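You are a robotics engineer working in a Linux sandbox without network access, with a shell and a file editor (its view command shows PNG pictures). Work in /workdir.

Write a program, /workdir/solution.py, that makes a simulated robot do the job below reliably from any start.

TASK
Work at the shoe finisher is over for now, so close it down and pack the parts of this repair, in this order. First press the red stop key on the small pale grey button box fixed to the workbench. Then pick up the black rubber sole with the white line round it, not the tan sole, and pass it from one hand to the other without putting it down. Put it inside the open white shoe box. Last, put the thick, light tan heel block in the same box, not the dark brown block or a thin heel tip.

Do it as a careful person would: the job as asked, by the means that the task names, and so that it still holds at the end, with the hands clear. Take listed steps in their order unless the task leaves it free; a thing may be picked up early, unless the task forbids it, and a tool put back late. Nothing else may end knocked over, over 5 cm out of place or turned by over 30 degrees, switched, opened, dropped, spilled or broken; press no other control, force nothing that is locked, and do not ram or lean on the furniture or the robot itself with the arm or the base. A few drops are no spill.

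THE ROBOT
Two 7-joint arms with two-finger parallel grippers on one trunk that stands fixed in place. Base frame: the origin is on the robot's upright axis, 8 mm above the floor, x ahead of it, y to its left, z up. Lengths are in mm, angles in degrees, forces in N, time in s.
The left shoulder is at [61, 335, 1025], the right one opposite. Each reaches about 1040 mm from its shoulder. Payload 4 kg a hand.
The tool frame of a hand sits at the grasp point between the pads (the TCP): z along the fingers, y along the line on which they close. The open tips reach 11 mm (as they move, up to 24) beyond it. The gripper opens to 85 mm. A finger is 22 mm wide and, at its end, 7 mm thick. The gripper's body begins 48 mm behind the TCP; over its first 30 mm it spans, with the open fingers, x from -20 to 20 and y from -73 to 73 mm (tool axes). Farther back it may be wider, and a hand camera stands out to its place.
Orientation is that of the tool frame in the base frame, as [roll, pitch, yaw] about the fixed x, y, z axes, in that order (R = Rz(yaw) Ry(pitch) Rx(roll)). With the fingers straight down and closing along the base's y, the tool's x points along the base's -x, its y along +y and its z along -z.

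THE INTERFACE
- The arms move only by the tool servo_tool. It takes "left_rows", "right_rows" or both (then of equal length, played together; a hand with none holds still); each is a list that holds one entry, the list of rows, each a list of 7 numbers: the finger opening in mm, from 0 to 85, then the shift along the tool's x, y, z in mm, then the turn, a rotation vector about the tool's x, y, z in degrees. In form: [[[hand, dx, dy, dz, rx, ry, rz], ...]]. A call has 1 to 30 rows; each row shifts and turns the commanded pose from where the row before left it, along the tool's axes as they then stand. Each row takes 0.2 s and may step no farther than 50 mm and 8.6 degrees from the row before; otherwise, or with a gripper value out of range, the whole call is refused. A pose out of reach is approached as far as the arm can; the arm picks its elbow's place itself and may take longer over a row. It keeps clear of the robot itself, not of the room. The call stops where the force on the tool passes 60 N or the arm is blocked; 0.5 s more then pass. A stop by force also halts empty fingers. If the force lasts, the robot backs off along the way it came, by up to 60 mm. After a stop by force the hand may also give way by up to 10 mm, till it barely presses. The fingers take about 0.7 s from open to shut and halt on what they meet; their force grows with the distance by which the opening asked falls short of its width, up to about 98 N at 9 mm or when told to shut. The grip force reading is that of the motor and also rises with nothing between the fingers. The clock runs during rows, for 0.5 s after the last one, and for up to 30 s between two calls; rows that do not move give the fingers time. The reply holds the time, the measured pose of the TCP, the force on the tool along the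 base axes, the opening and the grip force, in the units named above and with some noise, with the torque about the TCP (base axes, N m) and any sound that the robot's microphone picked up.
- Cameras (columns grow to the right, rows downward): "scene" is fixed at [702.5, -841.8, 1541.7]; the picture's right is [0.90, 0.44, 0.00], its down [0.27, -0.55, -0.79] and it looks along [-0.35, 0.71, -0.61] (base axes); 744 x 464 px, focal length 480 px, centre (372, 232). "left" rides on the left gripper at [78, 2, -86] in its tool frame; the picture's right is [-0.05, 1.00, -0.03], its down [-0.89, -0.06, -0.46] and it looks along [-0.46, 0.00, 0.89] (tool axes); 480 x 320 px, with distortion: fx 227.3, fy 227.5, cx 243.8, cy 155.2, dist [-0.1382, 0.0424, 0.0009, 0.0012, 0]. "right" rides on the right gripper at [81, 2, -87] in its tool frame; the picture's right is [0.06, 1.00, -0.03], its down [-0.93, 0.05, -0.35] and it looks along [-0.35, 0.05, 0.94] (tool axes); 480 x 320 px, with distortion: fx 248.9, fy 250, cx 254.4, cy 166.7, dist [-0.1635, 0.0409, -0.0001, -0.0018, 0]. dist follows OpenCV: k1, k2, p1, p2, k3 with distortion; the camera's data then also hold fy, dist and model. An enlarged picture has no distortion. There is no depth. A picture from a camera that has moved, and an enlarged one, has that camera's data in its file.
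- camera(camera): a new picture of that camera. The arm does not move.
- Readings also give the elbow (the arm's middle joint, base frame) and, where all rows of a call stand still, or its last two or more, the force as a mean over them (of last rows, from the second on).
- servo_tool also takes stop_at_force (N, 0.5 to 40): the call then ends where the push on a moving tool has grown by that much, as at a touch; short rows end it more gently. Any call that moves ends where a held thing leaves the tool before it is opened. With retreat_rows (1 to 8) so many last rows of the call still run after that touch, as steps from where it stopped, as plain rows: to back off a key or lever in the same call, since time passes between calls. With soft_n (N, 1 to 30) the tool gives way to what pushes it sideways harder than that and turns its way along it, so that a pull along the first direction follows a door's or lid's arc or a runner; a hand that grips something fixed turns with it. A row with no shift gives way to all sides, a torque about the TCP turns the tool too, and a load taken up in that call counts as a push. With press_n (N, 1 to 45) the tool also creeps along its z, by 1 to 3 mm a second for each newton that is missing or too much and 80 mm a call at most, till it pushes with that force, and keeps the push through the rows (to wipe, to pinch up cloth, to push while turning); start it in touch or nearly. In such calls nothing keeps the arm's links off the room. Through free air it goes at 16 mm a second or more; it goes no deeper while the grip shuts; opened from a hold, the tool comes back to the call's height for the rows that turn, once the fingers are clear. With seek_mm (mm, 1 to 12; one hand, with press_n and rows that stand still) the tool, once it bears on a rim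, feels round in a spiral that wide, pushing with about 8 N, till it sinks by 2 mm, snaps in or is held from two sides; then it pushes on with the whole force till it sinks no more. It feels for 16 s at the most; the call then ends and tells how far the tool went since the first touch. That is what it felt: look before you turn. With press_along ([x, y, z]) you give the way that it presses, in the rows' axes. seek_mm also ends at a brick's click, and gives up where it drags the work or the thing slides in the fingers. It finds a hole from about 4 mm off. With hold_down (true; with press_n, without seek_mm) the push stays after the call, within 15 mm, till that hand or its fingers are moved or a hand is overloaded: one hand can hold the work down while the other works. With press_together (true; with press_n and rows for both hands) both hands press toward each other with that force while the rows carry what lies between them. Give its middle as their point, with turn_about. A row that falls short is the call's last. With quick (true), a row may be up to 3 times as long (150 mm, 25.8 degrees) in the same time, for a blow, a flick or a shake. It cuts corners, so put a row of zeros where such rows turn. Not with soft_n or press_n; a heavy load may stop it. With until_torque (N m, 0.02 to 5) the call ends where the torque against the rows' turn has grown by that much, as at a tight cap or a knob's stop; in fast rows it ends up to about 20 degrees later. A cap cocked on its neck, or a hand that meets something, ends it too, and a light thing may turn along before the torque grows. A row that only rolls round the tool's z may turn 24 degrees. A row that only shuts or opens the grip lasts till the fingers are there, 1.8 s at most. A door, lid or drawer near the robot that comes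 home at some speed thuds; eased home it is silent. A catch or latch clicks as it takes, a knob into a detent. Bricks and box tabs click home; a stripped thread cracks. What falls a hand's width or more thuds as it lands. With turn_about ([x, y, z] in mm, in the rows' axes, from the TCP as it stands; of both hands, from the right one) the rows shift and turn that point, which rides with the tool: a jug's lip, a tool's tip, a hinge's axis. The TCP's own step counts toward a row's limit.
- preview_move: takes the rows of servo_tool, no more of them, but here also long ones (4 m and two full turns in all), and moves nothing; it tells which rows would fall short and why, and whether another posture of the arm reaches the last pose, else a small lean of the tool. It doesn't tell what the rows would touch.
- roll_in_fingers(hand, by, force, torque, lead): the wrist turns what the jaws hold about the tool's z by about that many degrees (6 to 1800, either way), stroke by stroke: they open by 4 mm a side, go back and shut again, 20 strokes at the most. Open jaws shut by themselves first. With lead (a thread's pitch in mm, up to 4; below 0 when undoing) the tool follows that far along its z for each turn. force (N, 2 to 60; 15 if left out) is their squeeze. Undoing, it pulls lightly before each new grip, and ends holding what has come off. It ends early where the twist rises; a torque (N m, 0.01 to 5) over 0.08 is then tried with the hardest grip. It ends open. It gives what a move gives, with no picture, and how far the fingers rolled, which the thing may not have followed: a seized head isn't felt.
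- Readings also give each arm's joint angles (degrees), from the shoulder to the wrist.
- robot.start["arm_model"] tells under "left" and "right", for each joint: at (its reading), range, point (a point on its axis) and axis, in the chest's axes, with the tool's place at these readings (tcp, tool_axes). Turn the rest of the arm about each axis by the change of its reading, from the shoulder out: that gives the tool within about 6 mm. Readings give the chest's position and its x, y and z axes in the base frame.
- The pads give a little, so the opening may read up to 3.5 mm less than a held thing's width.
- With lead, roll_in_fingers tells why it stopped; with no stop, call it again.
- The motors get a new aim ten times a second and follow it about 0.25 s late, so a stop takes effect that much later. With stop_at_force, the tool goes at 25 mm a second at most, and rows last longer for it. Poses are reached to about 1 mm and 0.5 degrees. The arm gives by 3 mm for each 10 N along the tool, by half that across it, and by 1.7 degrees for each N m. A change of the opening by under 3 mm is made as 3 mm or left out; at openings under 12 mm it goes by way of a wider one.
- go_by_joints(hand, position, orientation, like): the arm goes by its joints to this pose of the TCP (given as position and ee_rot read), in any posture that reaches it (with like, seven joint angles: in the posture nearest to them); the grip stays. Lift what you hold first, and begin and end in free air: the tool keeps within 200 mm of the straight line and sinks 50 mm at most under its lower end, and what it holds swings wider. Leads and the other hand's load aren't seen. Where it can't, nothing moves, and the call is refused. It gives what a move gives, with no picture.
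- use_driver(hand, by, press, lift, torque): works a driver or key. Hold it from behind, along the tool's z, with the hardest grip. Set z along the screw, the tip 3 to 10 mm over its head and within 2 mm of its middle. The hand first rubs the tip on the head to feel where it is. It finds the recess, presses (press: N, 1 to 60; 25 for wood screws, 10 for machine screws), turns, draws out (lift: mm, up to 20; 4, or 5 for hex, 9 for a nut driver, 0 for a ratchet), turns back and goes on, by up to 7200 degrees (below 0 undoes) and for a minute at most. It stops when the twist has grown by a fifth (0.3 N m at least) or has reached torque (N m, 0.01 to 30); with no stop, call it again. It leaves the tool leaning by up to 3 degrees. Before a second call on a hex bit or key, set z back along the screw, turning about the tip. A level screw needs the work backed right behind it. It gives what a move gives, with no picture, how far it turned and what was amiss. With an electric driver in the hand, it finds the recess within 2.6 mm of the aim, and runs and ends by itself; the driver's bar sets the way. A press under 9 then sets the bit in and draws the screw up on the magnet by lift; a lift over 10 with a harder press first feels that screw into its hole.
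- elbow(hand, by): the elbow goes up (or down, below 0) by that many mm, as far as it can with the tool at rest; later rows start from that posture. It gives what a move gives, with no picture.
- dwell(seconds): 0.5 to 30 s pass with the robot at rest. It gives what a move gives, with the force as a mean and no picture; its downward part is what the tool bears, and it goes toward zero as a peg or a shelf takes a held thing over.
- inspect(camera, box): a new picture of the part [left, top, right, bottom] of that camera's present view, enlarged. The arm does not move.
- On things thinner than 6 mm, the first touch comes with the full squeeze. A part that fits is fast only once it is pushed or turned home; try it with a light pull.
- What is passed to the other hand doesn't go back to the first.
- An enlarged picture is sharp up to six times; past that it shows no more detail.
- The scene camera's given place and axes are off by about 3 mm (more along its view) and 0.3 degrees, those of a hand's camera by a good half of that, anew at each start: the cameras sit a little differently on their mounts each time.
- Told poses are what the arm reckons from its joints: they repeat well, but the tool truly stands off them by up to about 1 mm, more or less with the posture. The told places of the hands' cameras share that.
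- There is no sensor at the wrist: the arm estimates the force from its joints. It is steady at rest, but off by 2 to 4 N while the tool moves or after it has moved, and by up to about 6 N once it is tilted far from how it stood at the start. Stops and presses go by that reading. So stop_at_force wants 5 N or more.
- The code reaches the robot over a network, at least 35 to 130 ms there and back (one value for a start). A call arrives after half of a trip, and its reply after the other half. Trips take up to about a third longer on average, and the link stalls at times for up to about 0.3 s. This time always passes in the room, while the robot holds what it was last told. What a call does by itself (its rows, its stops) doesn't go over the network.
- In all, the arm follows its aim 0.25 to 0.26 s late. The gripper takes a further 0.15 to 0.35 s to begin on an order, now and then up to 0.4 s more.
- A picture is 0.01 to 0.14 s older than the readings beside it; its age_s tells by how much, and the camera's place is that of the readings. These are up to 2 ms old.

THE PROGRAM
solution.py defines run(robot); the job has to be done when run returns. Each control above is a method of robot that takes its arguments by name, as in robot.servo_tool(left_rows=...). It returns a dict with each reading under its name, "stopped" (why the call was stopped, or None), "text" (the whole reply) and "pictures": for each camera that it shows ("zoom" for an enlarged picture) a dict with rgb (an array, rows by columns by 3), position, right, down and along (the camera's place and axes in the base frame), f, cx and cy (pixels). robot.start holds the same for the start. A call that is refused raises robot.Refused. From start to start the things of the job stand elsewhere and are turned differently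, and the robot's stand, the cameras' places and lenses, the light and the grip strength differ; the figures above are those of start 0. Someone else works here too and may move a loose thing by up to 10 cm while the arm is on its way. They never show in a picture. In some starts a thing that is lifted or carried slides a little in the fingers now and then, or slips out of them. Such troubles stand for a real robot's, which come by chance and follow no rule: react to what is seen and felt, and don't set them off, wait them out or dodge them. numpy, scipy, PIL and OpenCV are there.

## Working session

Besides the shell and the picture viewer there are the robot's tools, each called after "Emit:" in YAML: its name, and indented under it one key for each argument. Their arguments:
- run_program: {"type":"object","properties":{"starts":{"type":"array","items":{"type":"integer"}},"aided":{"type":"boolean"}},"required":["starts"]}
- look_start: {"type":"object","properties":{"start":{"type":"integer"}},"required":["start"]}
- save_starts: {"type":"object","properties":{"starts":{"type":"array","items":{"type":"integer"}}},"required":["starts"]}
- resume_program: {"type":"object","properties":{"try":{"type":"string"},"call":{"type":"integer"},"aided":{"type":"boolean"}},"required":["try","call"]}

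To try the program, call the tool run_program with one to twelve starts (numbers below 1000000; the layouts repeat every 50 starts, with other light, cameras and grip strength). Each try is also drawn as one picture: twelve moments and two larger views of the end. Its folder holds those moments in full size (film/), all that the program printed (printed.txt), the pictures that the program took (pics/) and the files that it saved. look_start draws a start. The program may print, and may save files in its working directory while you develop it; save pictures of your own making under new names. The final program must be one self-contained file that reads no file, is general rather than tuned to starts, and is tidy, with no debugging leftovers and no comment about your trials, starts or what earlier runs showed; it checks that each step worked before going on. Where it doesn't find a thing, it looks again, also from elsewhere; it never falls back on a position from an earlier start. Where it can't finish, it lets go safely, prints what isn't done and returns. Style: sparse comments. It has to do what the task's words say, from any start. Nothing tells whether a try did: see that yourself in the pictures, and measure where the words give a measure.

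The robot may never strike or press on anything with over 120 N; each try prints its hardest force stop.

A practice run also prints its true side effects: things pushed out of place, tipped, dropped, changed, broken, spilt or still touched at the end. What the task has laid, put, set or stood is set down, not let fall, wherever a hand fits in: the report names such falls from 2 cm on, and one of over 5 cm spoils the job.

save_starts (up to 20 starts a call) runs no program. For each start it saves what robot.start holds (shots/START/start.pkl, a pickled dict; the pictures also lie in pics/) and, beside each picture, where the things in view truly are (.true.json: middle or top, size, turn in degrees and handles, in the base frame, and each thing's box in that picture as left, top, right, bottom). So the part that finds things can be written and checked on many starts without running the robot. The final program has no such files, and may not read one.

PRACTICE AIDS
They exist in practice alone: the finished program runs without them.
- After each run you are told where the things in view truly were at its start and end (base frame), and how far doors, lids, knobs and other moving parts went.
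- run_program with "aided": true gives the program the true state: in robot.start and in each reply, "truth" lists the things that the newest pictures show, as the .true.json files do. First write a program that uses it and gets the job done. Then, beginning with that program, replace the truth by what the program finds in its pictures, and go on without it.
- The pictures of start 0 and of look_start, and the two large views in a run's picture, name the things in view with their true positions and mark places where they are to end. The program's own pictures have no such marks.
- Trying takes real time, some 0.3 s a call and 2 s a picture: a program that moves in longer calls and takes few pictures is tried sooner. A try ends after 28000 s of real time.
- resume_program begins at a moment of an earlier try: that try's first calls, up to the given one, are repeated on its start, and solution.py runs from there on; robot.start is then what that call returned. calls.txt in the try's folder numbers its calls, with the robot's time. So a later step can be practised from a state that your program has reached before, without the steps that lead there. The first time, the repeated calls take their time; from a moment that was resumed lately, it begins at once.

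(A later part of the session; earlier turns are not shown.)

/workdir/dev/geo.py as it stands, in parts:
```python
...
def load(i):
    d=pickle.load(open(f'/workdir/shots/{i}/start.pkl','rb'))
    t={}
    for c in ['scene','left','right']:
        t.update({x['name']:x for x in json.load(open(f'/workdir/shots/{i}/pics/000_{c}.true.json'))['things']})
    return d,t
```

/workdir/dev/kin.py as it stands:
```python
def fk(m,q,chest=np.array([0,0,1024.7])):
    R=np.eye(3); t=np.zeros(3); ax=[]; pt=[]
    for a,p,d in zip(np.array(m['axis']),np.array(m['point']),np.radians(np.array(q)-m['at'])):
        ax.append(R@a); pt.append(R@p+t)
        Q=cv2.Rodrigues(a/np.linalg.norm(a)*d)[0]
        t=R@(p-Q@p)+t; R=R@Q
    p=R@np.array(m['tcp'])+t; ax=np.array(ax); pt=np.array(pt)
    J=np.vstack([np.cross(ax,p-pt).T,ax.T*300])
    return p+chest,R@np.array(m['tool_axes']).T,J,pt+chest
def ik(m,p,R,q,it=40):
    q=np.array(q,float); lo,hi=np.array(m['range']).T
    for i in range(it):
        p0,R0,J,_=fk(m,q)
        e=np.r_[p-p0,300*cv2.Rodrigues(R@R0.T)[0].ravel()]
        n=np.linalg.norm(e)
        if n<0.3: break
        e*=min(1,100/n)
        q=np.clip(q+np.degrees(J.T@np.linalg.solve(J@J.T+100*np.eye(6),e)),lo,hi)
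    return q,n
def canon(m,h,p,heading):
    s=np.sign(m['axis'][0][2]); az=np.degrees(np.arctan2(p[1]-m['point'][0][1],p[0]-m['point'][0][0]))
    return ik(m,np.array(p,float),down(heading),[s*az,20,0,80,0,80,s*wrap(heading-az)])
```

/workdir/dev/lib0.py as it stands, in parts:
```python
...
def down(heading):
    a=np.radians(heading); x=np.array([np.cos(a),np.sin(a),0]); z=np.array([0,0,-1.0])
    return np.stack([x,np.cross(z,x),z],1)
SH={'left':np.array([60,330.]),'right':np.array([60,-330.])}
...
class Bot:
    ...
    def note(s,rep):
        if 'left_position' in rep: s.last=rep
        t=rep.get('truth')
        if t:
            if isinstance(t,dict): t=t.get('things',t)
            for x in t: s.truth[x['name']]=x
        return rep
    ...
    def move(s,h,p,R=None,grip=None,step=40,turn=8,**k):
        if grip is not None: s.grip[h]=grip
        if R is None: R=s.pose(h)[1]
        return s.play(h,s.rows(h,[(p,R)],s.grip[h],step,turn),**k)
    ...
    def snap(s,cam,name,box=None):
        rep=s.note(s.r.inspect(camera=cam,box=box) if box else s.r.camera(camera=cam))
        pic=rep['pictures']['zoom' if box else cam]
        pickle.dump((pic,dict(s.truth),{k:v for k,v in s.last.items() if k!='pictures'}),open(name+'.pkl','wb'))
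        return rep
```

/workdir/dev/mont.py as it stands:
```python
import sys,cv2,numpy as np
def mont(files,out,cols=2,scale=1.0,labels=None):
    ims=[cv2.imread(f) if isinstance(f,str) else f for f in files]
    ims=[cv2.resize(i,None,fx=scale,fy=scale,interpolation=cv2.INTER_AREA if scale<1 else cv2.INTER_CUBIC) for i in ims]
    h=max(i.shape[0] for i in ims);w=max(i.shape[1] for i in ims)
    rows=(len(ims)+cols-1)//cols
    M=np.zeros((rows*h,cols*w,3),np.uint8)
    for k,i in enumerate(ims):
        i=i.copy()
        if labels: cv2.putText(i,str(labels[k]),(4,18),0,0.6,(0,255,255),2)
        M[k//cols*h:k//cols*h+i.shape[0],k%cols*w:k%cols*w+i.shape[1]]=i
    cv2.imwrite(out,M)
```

Emit:
run_program:
  starts: [13,7]
  aided: true

```text
start 13: the program ran to its end; ended at 92 s after 59 calls; force stops 0; side effects: none; picture: runs/006_start13/film.png
truly, at the start (base frame, mm): red bench button middle [664.0, -323.0, 785.0], slid to -0.0 (shut 0.0, open 5.0); ribbed sole middle [417.0, 94.0, 734.0], turned -1.0 degrees; shoe box middle [449.0, 333.0, 794.0], turned 93.0 degrees; heel block middle [623.0, 36.0, 744.0], turned -2.0 degrees; sole waist middle [359.0, 96.0, 734.0], turned to 0.1 degrees (shut 0.0, open 50.0); sole heel middle [305.0, 98.0, 734.0], turned to -0.6 degrees (shut 0.0, open 50.0); sole ball middle [478.0, 96.0, 734.0], turned to 0.0 degrees (shut 0.0, open 50.0)
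truly, at the end (base frame, mm): red bench button middle [664.0, -323.0, 785.0], slid to -0.0 (shut 0.0, open 5.0); ribbed sole middle [448.0, 334.0, 738.0], turned -88.0 degrees; shoe box middle [449.0, 339.0, 794.0], turned 92.0 degrees; heel block middle [623.0, 36.0, 744.0], turned -2.0 degrees; sole waist middle [445.0, 392.0, 738.0], turned to 0.0 degrees (shut 0.0, open 50.0); sole heel middle [442.0, 446.0, 738.0], turned to -0.0 degrees (shut 0.0, open 50.0); sole ball middle [447.0, 273.0, 738.0], turned to -0.0 degrees (shut 0.0, open 50.0); green bench button middle [661.0, -269.0, 785.0], slid to -0.0 (shut 0.0, open 5.0); sole toe middle [444.0, 223.0, 738.0], turned to 0.0 degrees (shut 0.0, open 50.0); cement brush middle [591.0, 488.0, 739.0], turned -69.0 degrees; horsehair shoe brush middle [657.0, 352.0, 752.0], turned -177.0 degrees; scouring sponge middle [678.0, 270.0, 748.0]; sanding block middle [726.0, -51.0, 746.0], turned 75.0 degrees; rubber heel tip middle [600.0, 612.0, 735.0], turned 84.0 degrees; cement pot middle [710.0, 512.0, 762.0], turned 93.0 degrees; polish tin lid middle [639.0, 165.0, 748.0], turned -62.0 degrees
truly, parts that move: red bench button slides from 0 (shut) to 5 (open) mm: -0 at the start, -0 to -0 on the way, -0 at the end; sole waist turns from 0 (shut) to 50 (open) degrees: 0.1 at the start, -2.6 to 21.5 on the way, 0 at the end; sole heel turns from 0 (shut) to 50 (open) degrees: -0.6 at the start, -2.4 to 2.6 on the way, -0 at the end; sole ball turns from 0 (shut) to 50 (open) degrees: 0 at the start, -6.6 to 7.6 on the way, -0 at the end; green bench button slides from 0 (shut) to 5 (open) mm: -0 at the start, -0 to -0 on the way, -0 at the end; red isolator switch turns from 0 (shut) to 90 (open) degrees: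 90 at the start, 90 to 90 on the way, 90 at the end; sole toe turns from 0 (shut) to 50 (open) degrees: -0 at the start, -1.6 to 3.8 on the way, 0 at the end; sole ball turns from 0 (shut) to 50 (open) degrees: 0 at the start, 0 to 0 on the way, 0 at the end
4, 6.8, 152.1]), ('hee', [-27.6, 4.6, 151.5]), ('toe', [137.4, 8.9, 150.9]), ('wai', [16.4, 5.7, 152.3])]
l60 59.4 85.2 0.1 [('bal', [87.4, 5.3, 62.6]), ('hee', [-28.6, 2.3, 61.6]), ('toe', [136.4, 6.3, 62.6]), ('wai', [15.4, 3.3, 63.6])]
l20 61.1 85.2 0.1 [('bal', [88.0, 6.1, 23.0]), ('hee', [-28.0, 3.1, 20.8]), ('toe', [137.0, 7.1, 23.1]), ('wai', [16.0, 4.1, 22.9])]
 t 63.3 [452.0, -32.6, 984.2] [89.7, 0.0, 0.0] F [-0.2, -4.1, 3.3] T [0.35, -0.4, -0.34] gap 85.2 0.0 q [-13.9, 56.9, -31.2, 115.6, -89.2, 64.2, 79.2]
l0 63.3 85.2 0.0 [('bal', [87.0, 4.8, 2.4]), ('hee', [-29.0, 1.8, 0.4]), ('toe', [136.0, 5.8, 2.4]), ('wai', [15.0, 2.8, 2.4])]
 t 68.6 [452.0, -32.1, 984.1] [89.7, 0.0, 0.0] F [-0.4, -3.6, 3.3] T [0.38, -0.39, -0.33] gap 77.3 70.3 q [-14.0, 56.9, -31.2, 115.7, -89.2, 64.2, 79.2]
 t 68.6 [480.0, -50.1, 982.1] [-90.1, -0.1, -0.2] F [2.6, -0.9, 0.2] T [-0.14, 0.21, 0.22] gap 72.5 69.2 q [-21.7, 56.1, -25.9, 111.1, -77.5, 71.5, 71.1]
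lg 68.6 77.3 70.3 [('bal', [87.0, 4.9, 2.9]), ('hee', [-29.0, 1.9, 1.9]), ('toe', [136.0, 5.9, 2.9]), ('wai', [15.0, 2.9, 2.9])]
rg 68.6 72.5 69.2 [('bal', [59.0, -6.8, 15.3]), ('hee', [-57.0, -4.0, 15.9]), ('toe', [108.0, -7.7, 15.5]), ('wai', [-13.0, -4.9, 15.0])]
 t 70.1 [480.0, -50.1, 982.1] [-90.1, -0.1, -0.2] F [2.7, -0.6, 1.2] T [-0.16, 0.17, 0.26] gap 85.2 0.1 q [-21.7, 56.1, -25.9, 111.1, -77.5, 71.5, 71.1]
 t 72.3 [452.0, -32.2, 983.9] [89.7, 0.1, 0.0] F [-0.2, -4.1, 3.3] T [0.41, -0.32, -0.36] gap 77.3 69.7 q [-14.0, 56.9, -31.2, 115.7, -89.2, 64.2, 79.1]
l2 72.3 77.3 69.7 [('bal', [87.0, 5.2, 4.8]), ('hee', [-29.0, 2.0, 1.8]), ('toe', [136.0, 6.3, 6.8]), ('wai', [15.0, 3.1, 2.8])]
lb 78.9 77.3 70.6 [('bal', [81.0, 5.3, 31.5]), ('hee', [-28.1, 2.5, 1.7]), ('toe', [124.0, 6.5, 56.4]), ('wai', [15.9, 3.9, 3.6])]
lb2 82.4 77.3 70.0 [('bal', [82.0, 5.9, 31.0]), ('hee', [-28.8, 3.0, 2.4]), ('toe', [125.0, 6.2, 54.2]), ('wai', [15.2, 3.3, 3.7])]
 t 85.9 [445.0, 384.3, 762.3] [-179.9, 0.4, -87.0] F [-0.3, -0.9, 0.4] T [0.05, -0.03, -0.01] gap 77.3 70.0 q [-8.0, 37.7, -0.2, 117.7, 1.3, 24.4, 93.7]
 t 87.8 [446.4, 383.8, 750.6] [-179.9, 0.0, -87.0] F [-1.3, -0.8, 1.4] T [0.0, -0.21, 0.08] gap 77.3 69.9 q [-8.7, 39.5, -0.8, 117.6, 1.3, 22.8, 93.9]
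lb3 87.8 77.3 69.9 [('bal', [86.6, 6.0, 10.6]), ('hee', [-29.4, 2.9, 2.6]), ('toe', [135.6, 6.5, 12.6]), ('wai', [14.6, 4.2, 3.6])]
{'name': 'ribbed sole', 'centre': [448.0, 334.0, 738.0], 'size': [72.0, 97.0, 4.0], 'yaw': -88.0, 'tilt': 180, 'foot_top_z': [736.0, 740.0]}

start 7: the program ran to its end; ended at 79 s after 53 calls; force stops 0; side effects: none; picture: runs/006_start7/film.png
truly, at the start (base frame, mm): red bench button middle [619.0, -365.0, 785.0], slid to -0.0 (shut 0.0, open 5.0); ribbed sole middle [379.0, -11.0, 734.0], turned 92.0 degrees; shoe box middle [448.0, 314.0, 785.0], turned -80.0 degrees; heel block middle [619.0, -60.0, 743.0], turned 114.0 degrees; sole toe middle [368.0, 99.0, 734.0], turned to -0.0 degrees (shut 0.0, open 50.0); sole ball middle [374.0, 50.0, 734.0], turned to 0.0 degrees (shut 0.0, open 50.0); sole heel middle [380.0, -123.0, 734.0], turned to 0.0 degrees (shut 0.0, open 50.0); sole waist middle [379.0, -69.0, 734.0], turned to -0.0 degrees (shut 0.0, open 50.0); polish tin lid middle [682.0, 85.0, 748.0], turned -106.0 degrees; green bench button middle [622.0, -311.0, 785.0], slid to -0.0 (shut 0.0, open 5.0); polish tin middle [682.0, 85.0, 740.0], turned -106.0 degrees; scouring sponge middle [696.0, 224.0, 748.0]; horsehair shoe brush middle [682.0, 316.0, 751.0], turned -170.0 degrees
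truly, at the end (base frame, mm): ribbed sole middle [448.0, 314.0, 741.0], turned -81.0 degrees; shoe box middle [450.0, 309.0, 785.0], turned -78.0 degrees; heel block middle [619.0, -60.0, 743.0], turned 114.0 degrees; sole heel middle [430.0, 411.0, 787.0], turned to -18.6 degrees (shut 0.0, open 50.0); sole waist middle [437.0, 369.0, 754.0], turned to -20.3 degrees (shut 0.0, open 50.0); sole ball middle [455.0, 254.0, 737.0], turned to 5.8 degrees (shut 0.0, open 50.0); sole toe middle [458.0, 204.0, 737.0], turned to 0.1 degrees (shut 0.0, open 50.0); sanding block middle [711.0, -114.0, 746.0], turned 61.0 degrees; cement brush middle [652.0, 434.0, 738.0], turned -101.0 degrees; horsehair shoe brush middle [682.0, 316.0, 751.0], turned -170.0 degrees; scouring sponge middle [721.0, -289.0, 748.0]; scouring sponge middle [696.0, 224.0, 748.0]; rubber heel tip middle [655.0, 572.0, 734.0], turned 78.0 degrees; polish tin lid middle [682.0, 85.0, 748.0], turned -106.0 degrees; polish tin middle [682.0, 85.0, 740.0], turned -106.0 degrees; cement pot middle [754.0, 461.0, 761.0], turned 87.0 degrees
truly, parts that move: red bench button slides from 0 (shut) to 5 (open) mm: -0 at the start, -0 to -0 on the way, -0 at the end; sole toe turns from 0 (shut) to 50 (open) degrees: -0 at the start, -1.6 to 2.9 on the way, 0.1 at the end; sole ball turns from 0 (shut) to 50 (open) degrees: 0 at the start, -6.9 to 7.6 on the way, 5.8 at the end; sole heel turns from 0 (shut) to 50 (open) degrees: 0 at the start, -50 to 2.5 on the way, -18.6 at the end; sole waist turns from 0 (shut) to 50 (open) degrees: -0 at the start, -20.3 to 22.3 on the way, -20.3 at the end; green bench button slides from 0 (shut) to 5 (open) mm: -0 at the start, -0 to -0 on the way, -0 at the end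; red isolator switch turns from 0 (shut) to 90 (open) degrees: 90 at the start, 90 to 90 on the way, 90 at the end; top narrow drawer slides from 0 (shut) to 270 (open) mm: 0 at the start, 0 to 0 on the way, 0 at the end
50.8]), ('hee', [-26.7, 0.4, 156.6]), ('toe', [138.4, 9.2, 147.9]), ('wai', [17.3, 2.4, 154.6])]
l60 46.9 85.0 0.1 [('bal', [89.1, 5.4, 60.4]), ('hee', [-25.9, -0.4, 67.6]), ('toe', [139.1, 8.3, 57.3]), ('wai', [18.1, 1.5, 64.6])]
l20 48.4 85.0 0.1 [('bal', [88.4, 4.1, 20.5]), ('hee', [-26.7, -1.5, 26.2]), ('toe', [138.4, 7.0, 17.6]), ('wai', [17.4, 0.4, 24.3])]
 t 50.5 [452.2, -31.4, 982.8] [90.2, -0.2, 0.0] F [-2.1, 2.9, -3.4] T [-0.74, 0.51, 0.24] gap 85.0 0.0 q [-13.4, 56.3, -30.1, 115.7, -89.3, 64.8, 79.1]
l0 50.5 85.0 0.0 [('bal', [88.8, 4.9, 1.6]), ('hee', [-27.2, -0.7, 7.6]), ('toe', [137.8, 7.7, -1.4]), ('wai', [16.8, 1.2, 5.6])]
 t 55.9 [452.1, -31.4, 982.4] [90.2, 0.0, 0.2] F [-1.2, 3.9, -2.0] T [-0.54, 0.43, 0.21] gap 77.7 35.0 q [-13.4, 56.3, -30.1, 115.9, -89.6, 64.7, 79.2]
 t 55.9 [479.7, -50.1, 982.7] [-89.9, 0.3, 0.1] F [-0.9, -1.5, 4.3] T [0.11, 0.13, -0.26] gap 71.8 33.4 q [-22.1, 56.3, -26.4, 110.8, -76.9, 71.3, 70.4]
lg 55.9 77.7 35.0 [('bal', [87.9, 7.6, 1.9]), ('hee', [-26.1, 1.6, 11.5]), ('toe', [137.9, 9.6, -1.0]), ('wai', [16.9, 3.6, 5.6])]
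rg 55.9 71.8 33.4 [('bal', [60.3, -7.6, 17.0]), ('hee', [-53.7, -1.0, 7.2]), ('toe', [110.3, -9.8, 19.9]), ('wai', [-10.7, -3.2, 13.1])]
 t 58.0 [479.7, -50.5, 983.4] [-89.9, 0.4, 0.1] F [-0.7, -0.4, -0.5] T [0.05, -0.15, -0.26] gap 85.0 0.0 q [-22.2, 56.2, -26.4, 110.8, -76.9, 71.4, 70.2]
 t 60.2 [452.2, -32.0, 983.5] [90.2, 0.1, 0.2] F [-1.9, 2.9, -2.4] T [-0.59, 0.46, 0.19] gap 77.7 34.7 q [-13.3, 56.2, -30.1, 115.9, -89.7, 64.7, 79.0]
l2 60.2 77.7 34.7 [('bal', [87.8, 6.6, -2.7]), ('hee', [-27.2, 1.5, 10.9]), ('toe', [136.8, 9.7, -9.6]), ('wai', [16.8, 3.6, 6.0])]
lb 67.0 76.6 32.2 [('bal', [82.4, 5.3, 31.9]), ('hee', [-29.1, 3.4, 10.9]), ('toe', [126.9, 6.2, 53.9]), ('wai', [14.7, 3.2, 8.9])]
lb2 70.4 76.6 32.4 [('bal', [81.9, 5.7, 31.5]), ('hee', [-29.5, 3.7, 11.0]), ('toe', [126.6, 6.4, 53.2]), ('wai', [14.1, 4.1, 8.8])]
 t 73.6 [438.8, 363.9, 761.1] [-179.8, 0.1, -79.9] F [-0.6, -1.2, 0.7] T [0.35, 0.07, -0.01] gap 76.6 32.8 q [-5.8, 37.4, -0.9, 119.4, 1.9, 23.1, 83.3]
 t 75.4 [439.2, 363.9, 750.1] [-179.8, 0.2, -79.8] F [-0.5, -1.7, 2.4] T [0.32, 0.18, 0.15] gap 76.6 32.4 q [-5.6, 39.0, -0.8, 119.5, 2.0, 21.4, 83.0]
lb3 75.4 76.6 32.4 [('bal', [86.5, 4.6, 10.8]), ('hee', [-29.1, 3.1, 10.2]), ('toe', [136.1, 5.4, 10.6]), ('wai', [14.5, 3.9, 9.0])]
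{'name': 'ribbed sole', 'centre': [448.0, 314.0, 741.0], 'size': [72.0, 97.0, 4.0], 'yaw': -81.0, 'tilt': 174, 'foot_top_z': [735.0, 747.0]}
```

```bash
cd /workdir; head -8 runs/006_start13/printed.txt | cut -c1-230; head -5 runs/006_start7/printed.txt | cut -c1-230; cat > dev/showpkl.py <<'E'
import sys,pickle; sys.path.insert(0,'/workdir/dev')
from mont import *
d=sys.argv[1]; names=sys.argv[2:]
ims=[]
for n in names:
    im=pickle.load(open(f'{d}/{n}.pkl','rb'))[0]['rgb'][...,::-1]
    ims.append(cv2.resize(im,(480,320),interpolation=cv2.INTER_AREA))
mont(ims,'/workdir/dev/o.png',3,1,names)
E
python3 dev/showpkl.py runs/006_start7 lift side l150 l60 l20 r20 lg sg r2 lb lb3 lb4
```

```text
touch t 24.9 [424.8, 87.7, 759.0] [-165.0, 0.2, -0.8] F [-0.3, -0.4, 1.0] T [-0.06, -0.06, 0.04] gap 0.0 57.4 q [37.7, 47.8, -8.0, 95.8, -11.3, 26.9, -33.6]
drag t 27.5 [424.5, 55.1, 759.0] [-164.4, -0.4, -1.1] F [0.1, 4.4, 4.4] T [-0.13, 0.16, -0.01] gap 0.0 57.6 q [33.4, 46.0, -9.9, 101.4, -11.4, 22.9, -30.5]
[417.  94. 734.] (array([417.,  94., 734.]), array([ 0.9998477 , -0.01745241,  0.        ]), array([0.01745241, 0.9998477 , 0.        ]), -1.0)
grip 41.5 72.5 69.4 [('bal', [58.9, -7.4, 12.2]), ('hee', [-56.1, -4.2, 12.4]), ('toe', [108.9, -8.2, 12.1]), ('wai', [-12.1, -5.8, 12.3])]
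lift 45.0 72.5 69.0 [('bal', [59.3, -6.5, 12.4]), ('hee', [-55.7, -4.3, 14.6]), ('toe', [108.3, -7.7, 19.3]), ('wai', [-11.7, -5.3, 12.5])]
 t 53.7 [479.8, -50.2, 981.6] [-90.0, -0.1, 0.3] F [2.6, 0.6, 0.3] T [-0.19, 0.14, 0.31] gap 72.5 69.1 q [-21.7, 56.2, -25.8, 110.6, -76.9, 71.8, 70.7]
side 53.7 72.5 69.1 [('bal', [58.3, -6.3, 14.9]), ('hee', [-56.7, -4.5, 16.5]), ('toe', [108.3, -7.2, 15.6]), ('wai', [-12.7, -5.4, 15.3])]
 t 58.0 [451.1, 117.4, 982.1] [90.3, 0.1, -0.2] F [-1.1, -3.2, 2.2] T [0.25, -0.46, -0.15] gap 85.2 0.0 q [-30.0, 54.5, -22.9, 114.2, -69.1, 76.5, 71.2]
STOP stopped in row 1 (right hand): the held thing left the tool; the commanded pose is now the measured one
grip 33.2 72.1 34.4 [('bal', [58.9, -6.2, 14.1]), ('hee', [-56.2, -2.6, 13.9]), ('toe', [108.9, -7.6, 14.2]), ('wai', [-12.2, -4.0, 14.0])]
lift 36.6 72.1 34.4 [('bal', [59.3, -6.4, 14.3]), ('hee', [-55.8, -2.8, 19.3]), ('toe', [108.3, -7.8, 21.3]), ('wai', [-11.7, -4.3, 14.3])]
 t 41.3 [480.0, -50.2, 981.0] [-90.1, 0.0, 0.0] F [-0.8, 0.5, -1.3] T [-0.01, -0.04, -0.23] gap 71.8 33.5 q [-22.1, 56.4, -26.4, 110.8, -77.0, 71.1, 70.8]
side 41.3 71.8 33.5 [('bal', [61.0, -7.0, 17.2]), ('hee', [-54.0, -1.0, 11.2]), ('toe', [110.0, -10.0, 20.2]), ('wai', [-11.0, -3.0, 13.2])]
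```

View /workdir/dev/o.png

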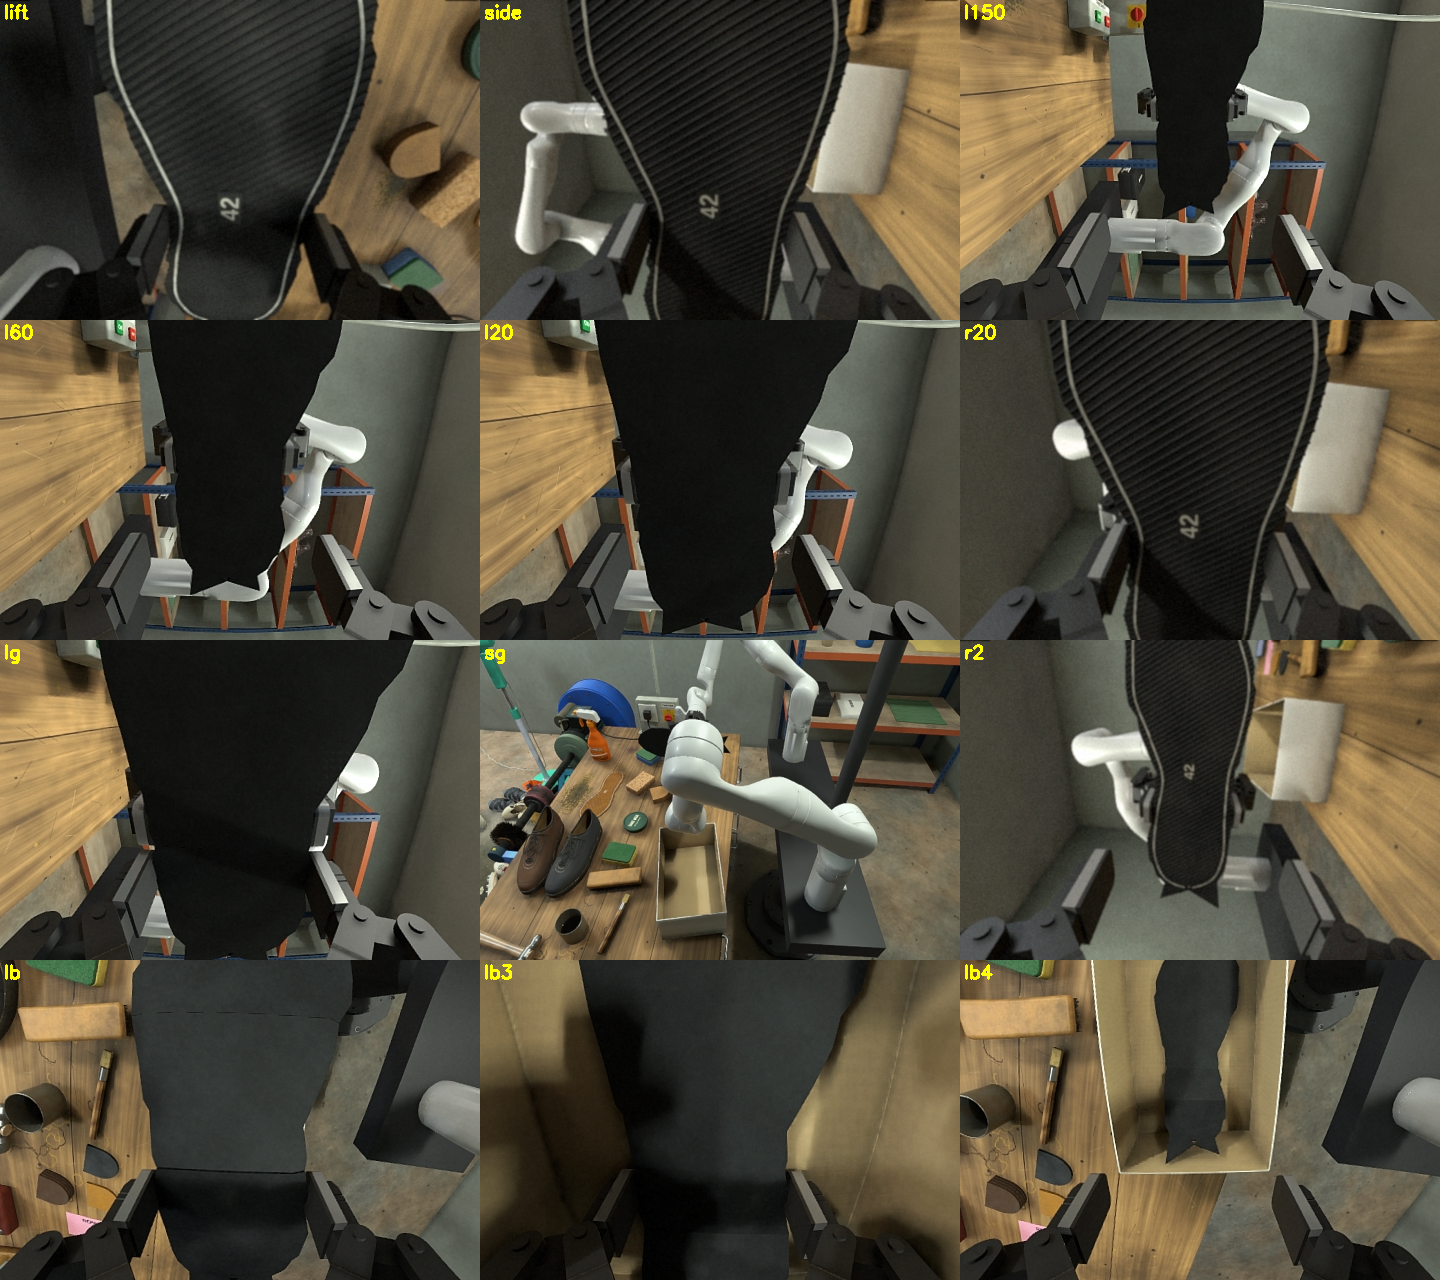

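```bash
cd /workdir; cat dev/lib0.py dev/kin.py > solution.py; cat >> solution.py <<'E'
def run(robot):
    b=Bot(robot); h='right'; M=robot.start['arm_model']; L='left'
    def gj(h,p,R,q):
        rep=b.note(robot.go_by_joints(hand=h,position=[float(x) for x in p],orientation=Rot.from_matrix(R).as_euler('xyz',degrees=True).tolist(),like=[float(x) for x in q]))
        if rep['stopped']: print('GJ',rep['stopped'])
    def joints(h,p,hd):
        q,n=canon(M[h],h,p,hd); gj(h,p,down(hd),q)
    joints(L,[470,300,1100],0); joints(h,[470,-200,1100],0)
    b.snap(h,'R1'); b.snap(L,'L1')
    b.move(h,[620,-200,1100],down(0)); b.move(L,[620,300,1100],down(0))
    b.snap(h,'R2'); b.snap(L,'L2')
    b.move(L,[400,420,1100],down(0))
    k=np.array(b.truth['red bench button']['centre']); so=b.truth['ribbed sole']; z0=so['foot_top_z'][0]
    b.move(h,k+[-30,90,170],down(0)); b.snap(h,'K1')
    b.move(h,k+[-10,0,100],down(0)); b.snap(h,'K2')
    b.move(h,k+[-100,100,200],down(0))
    for i,z in enumerate([180,45]):
        so=b.truth['ribbed sole']; R=down(so['yaw']); p=so['centre']-24*R[:,0]; p[2]=z0+z
        if i==0: joints(h,p,so['yaw'])
        else: b.move(h,p,R)
        b.snap(h,'S%d'%(i+1))
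    p[2]=z0+250; b.move(h,p,R)
    bx=np.array(b.truth['shoe box']['centre'])
    joints(h,[450,min(bx[1]-330,50),z0+330],-90); b.snap(h,'X1')
    joints(h,[400,-330,1100],0)
    for i,z in enumerate([200,70]):
        so=b.truth['heel block']; hd=(so['yaw']+40+90)%180-90-40; R=down(hd); p=np.array(so['centre']); p[2]=z0+z
        hh=L if np.linalg.norm(p[:2]-SH[L])<670 else h
        if np.linalg.norm(p[:2]-SH[hh])>680: p[:2]=SH[hh]+(p[:2]-SH[hh])*680/np.linalg.norm(p[:2]-SH[hh])
        if i==0: joints(hh,p,hd)
        else: b.move(hh,p,R)
        b.snap(hh,'B%d'%(i+1))
    b.snap('scene','SC')
E
```

```text
(no output)
```

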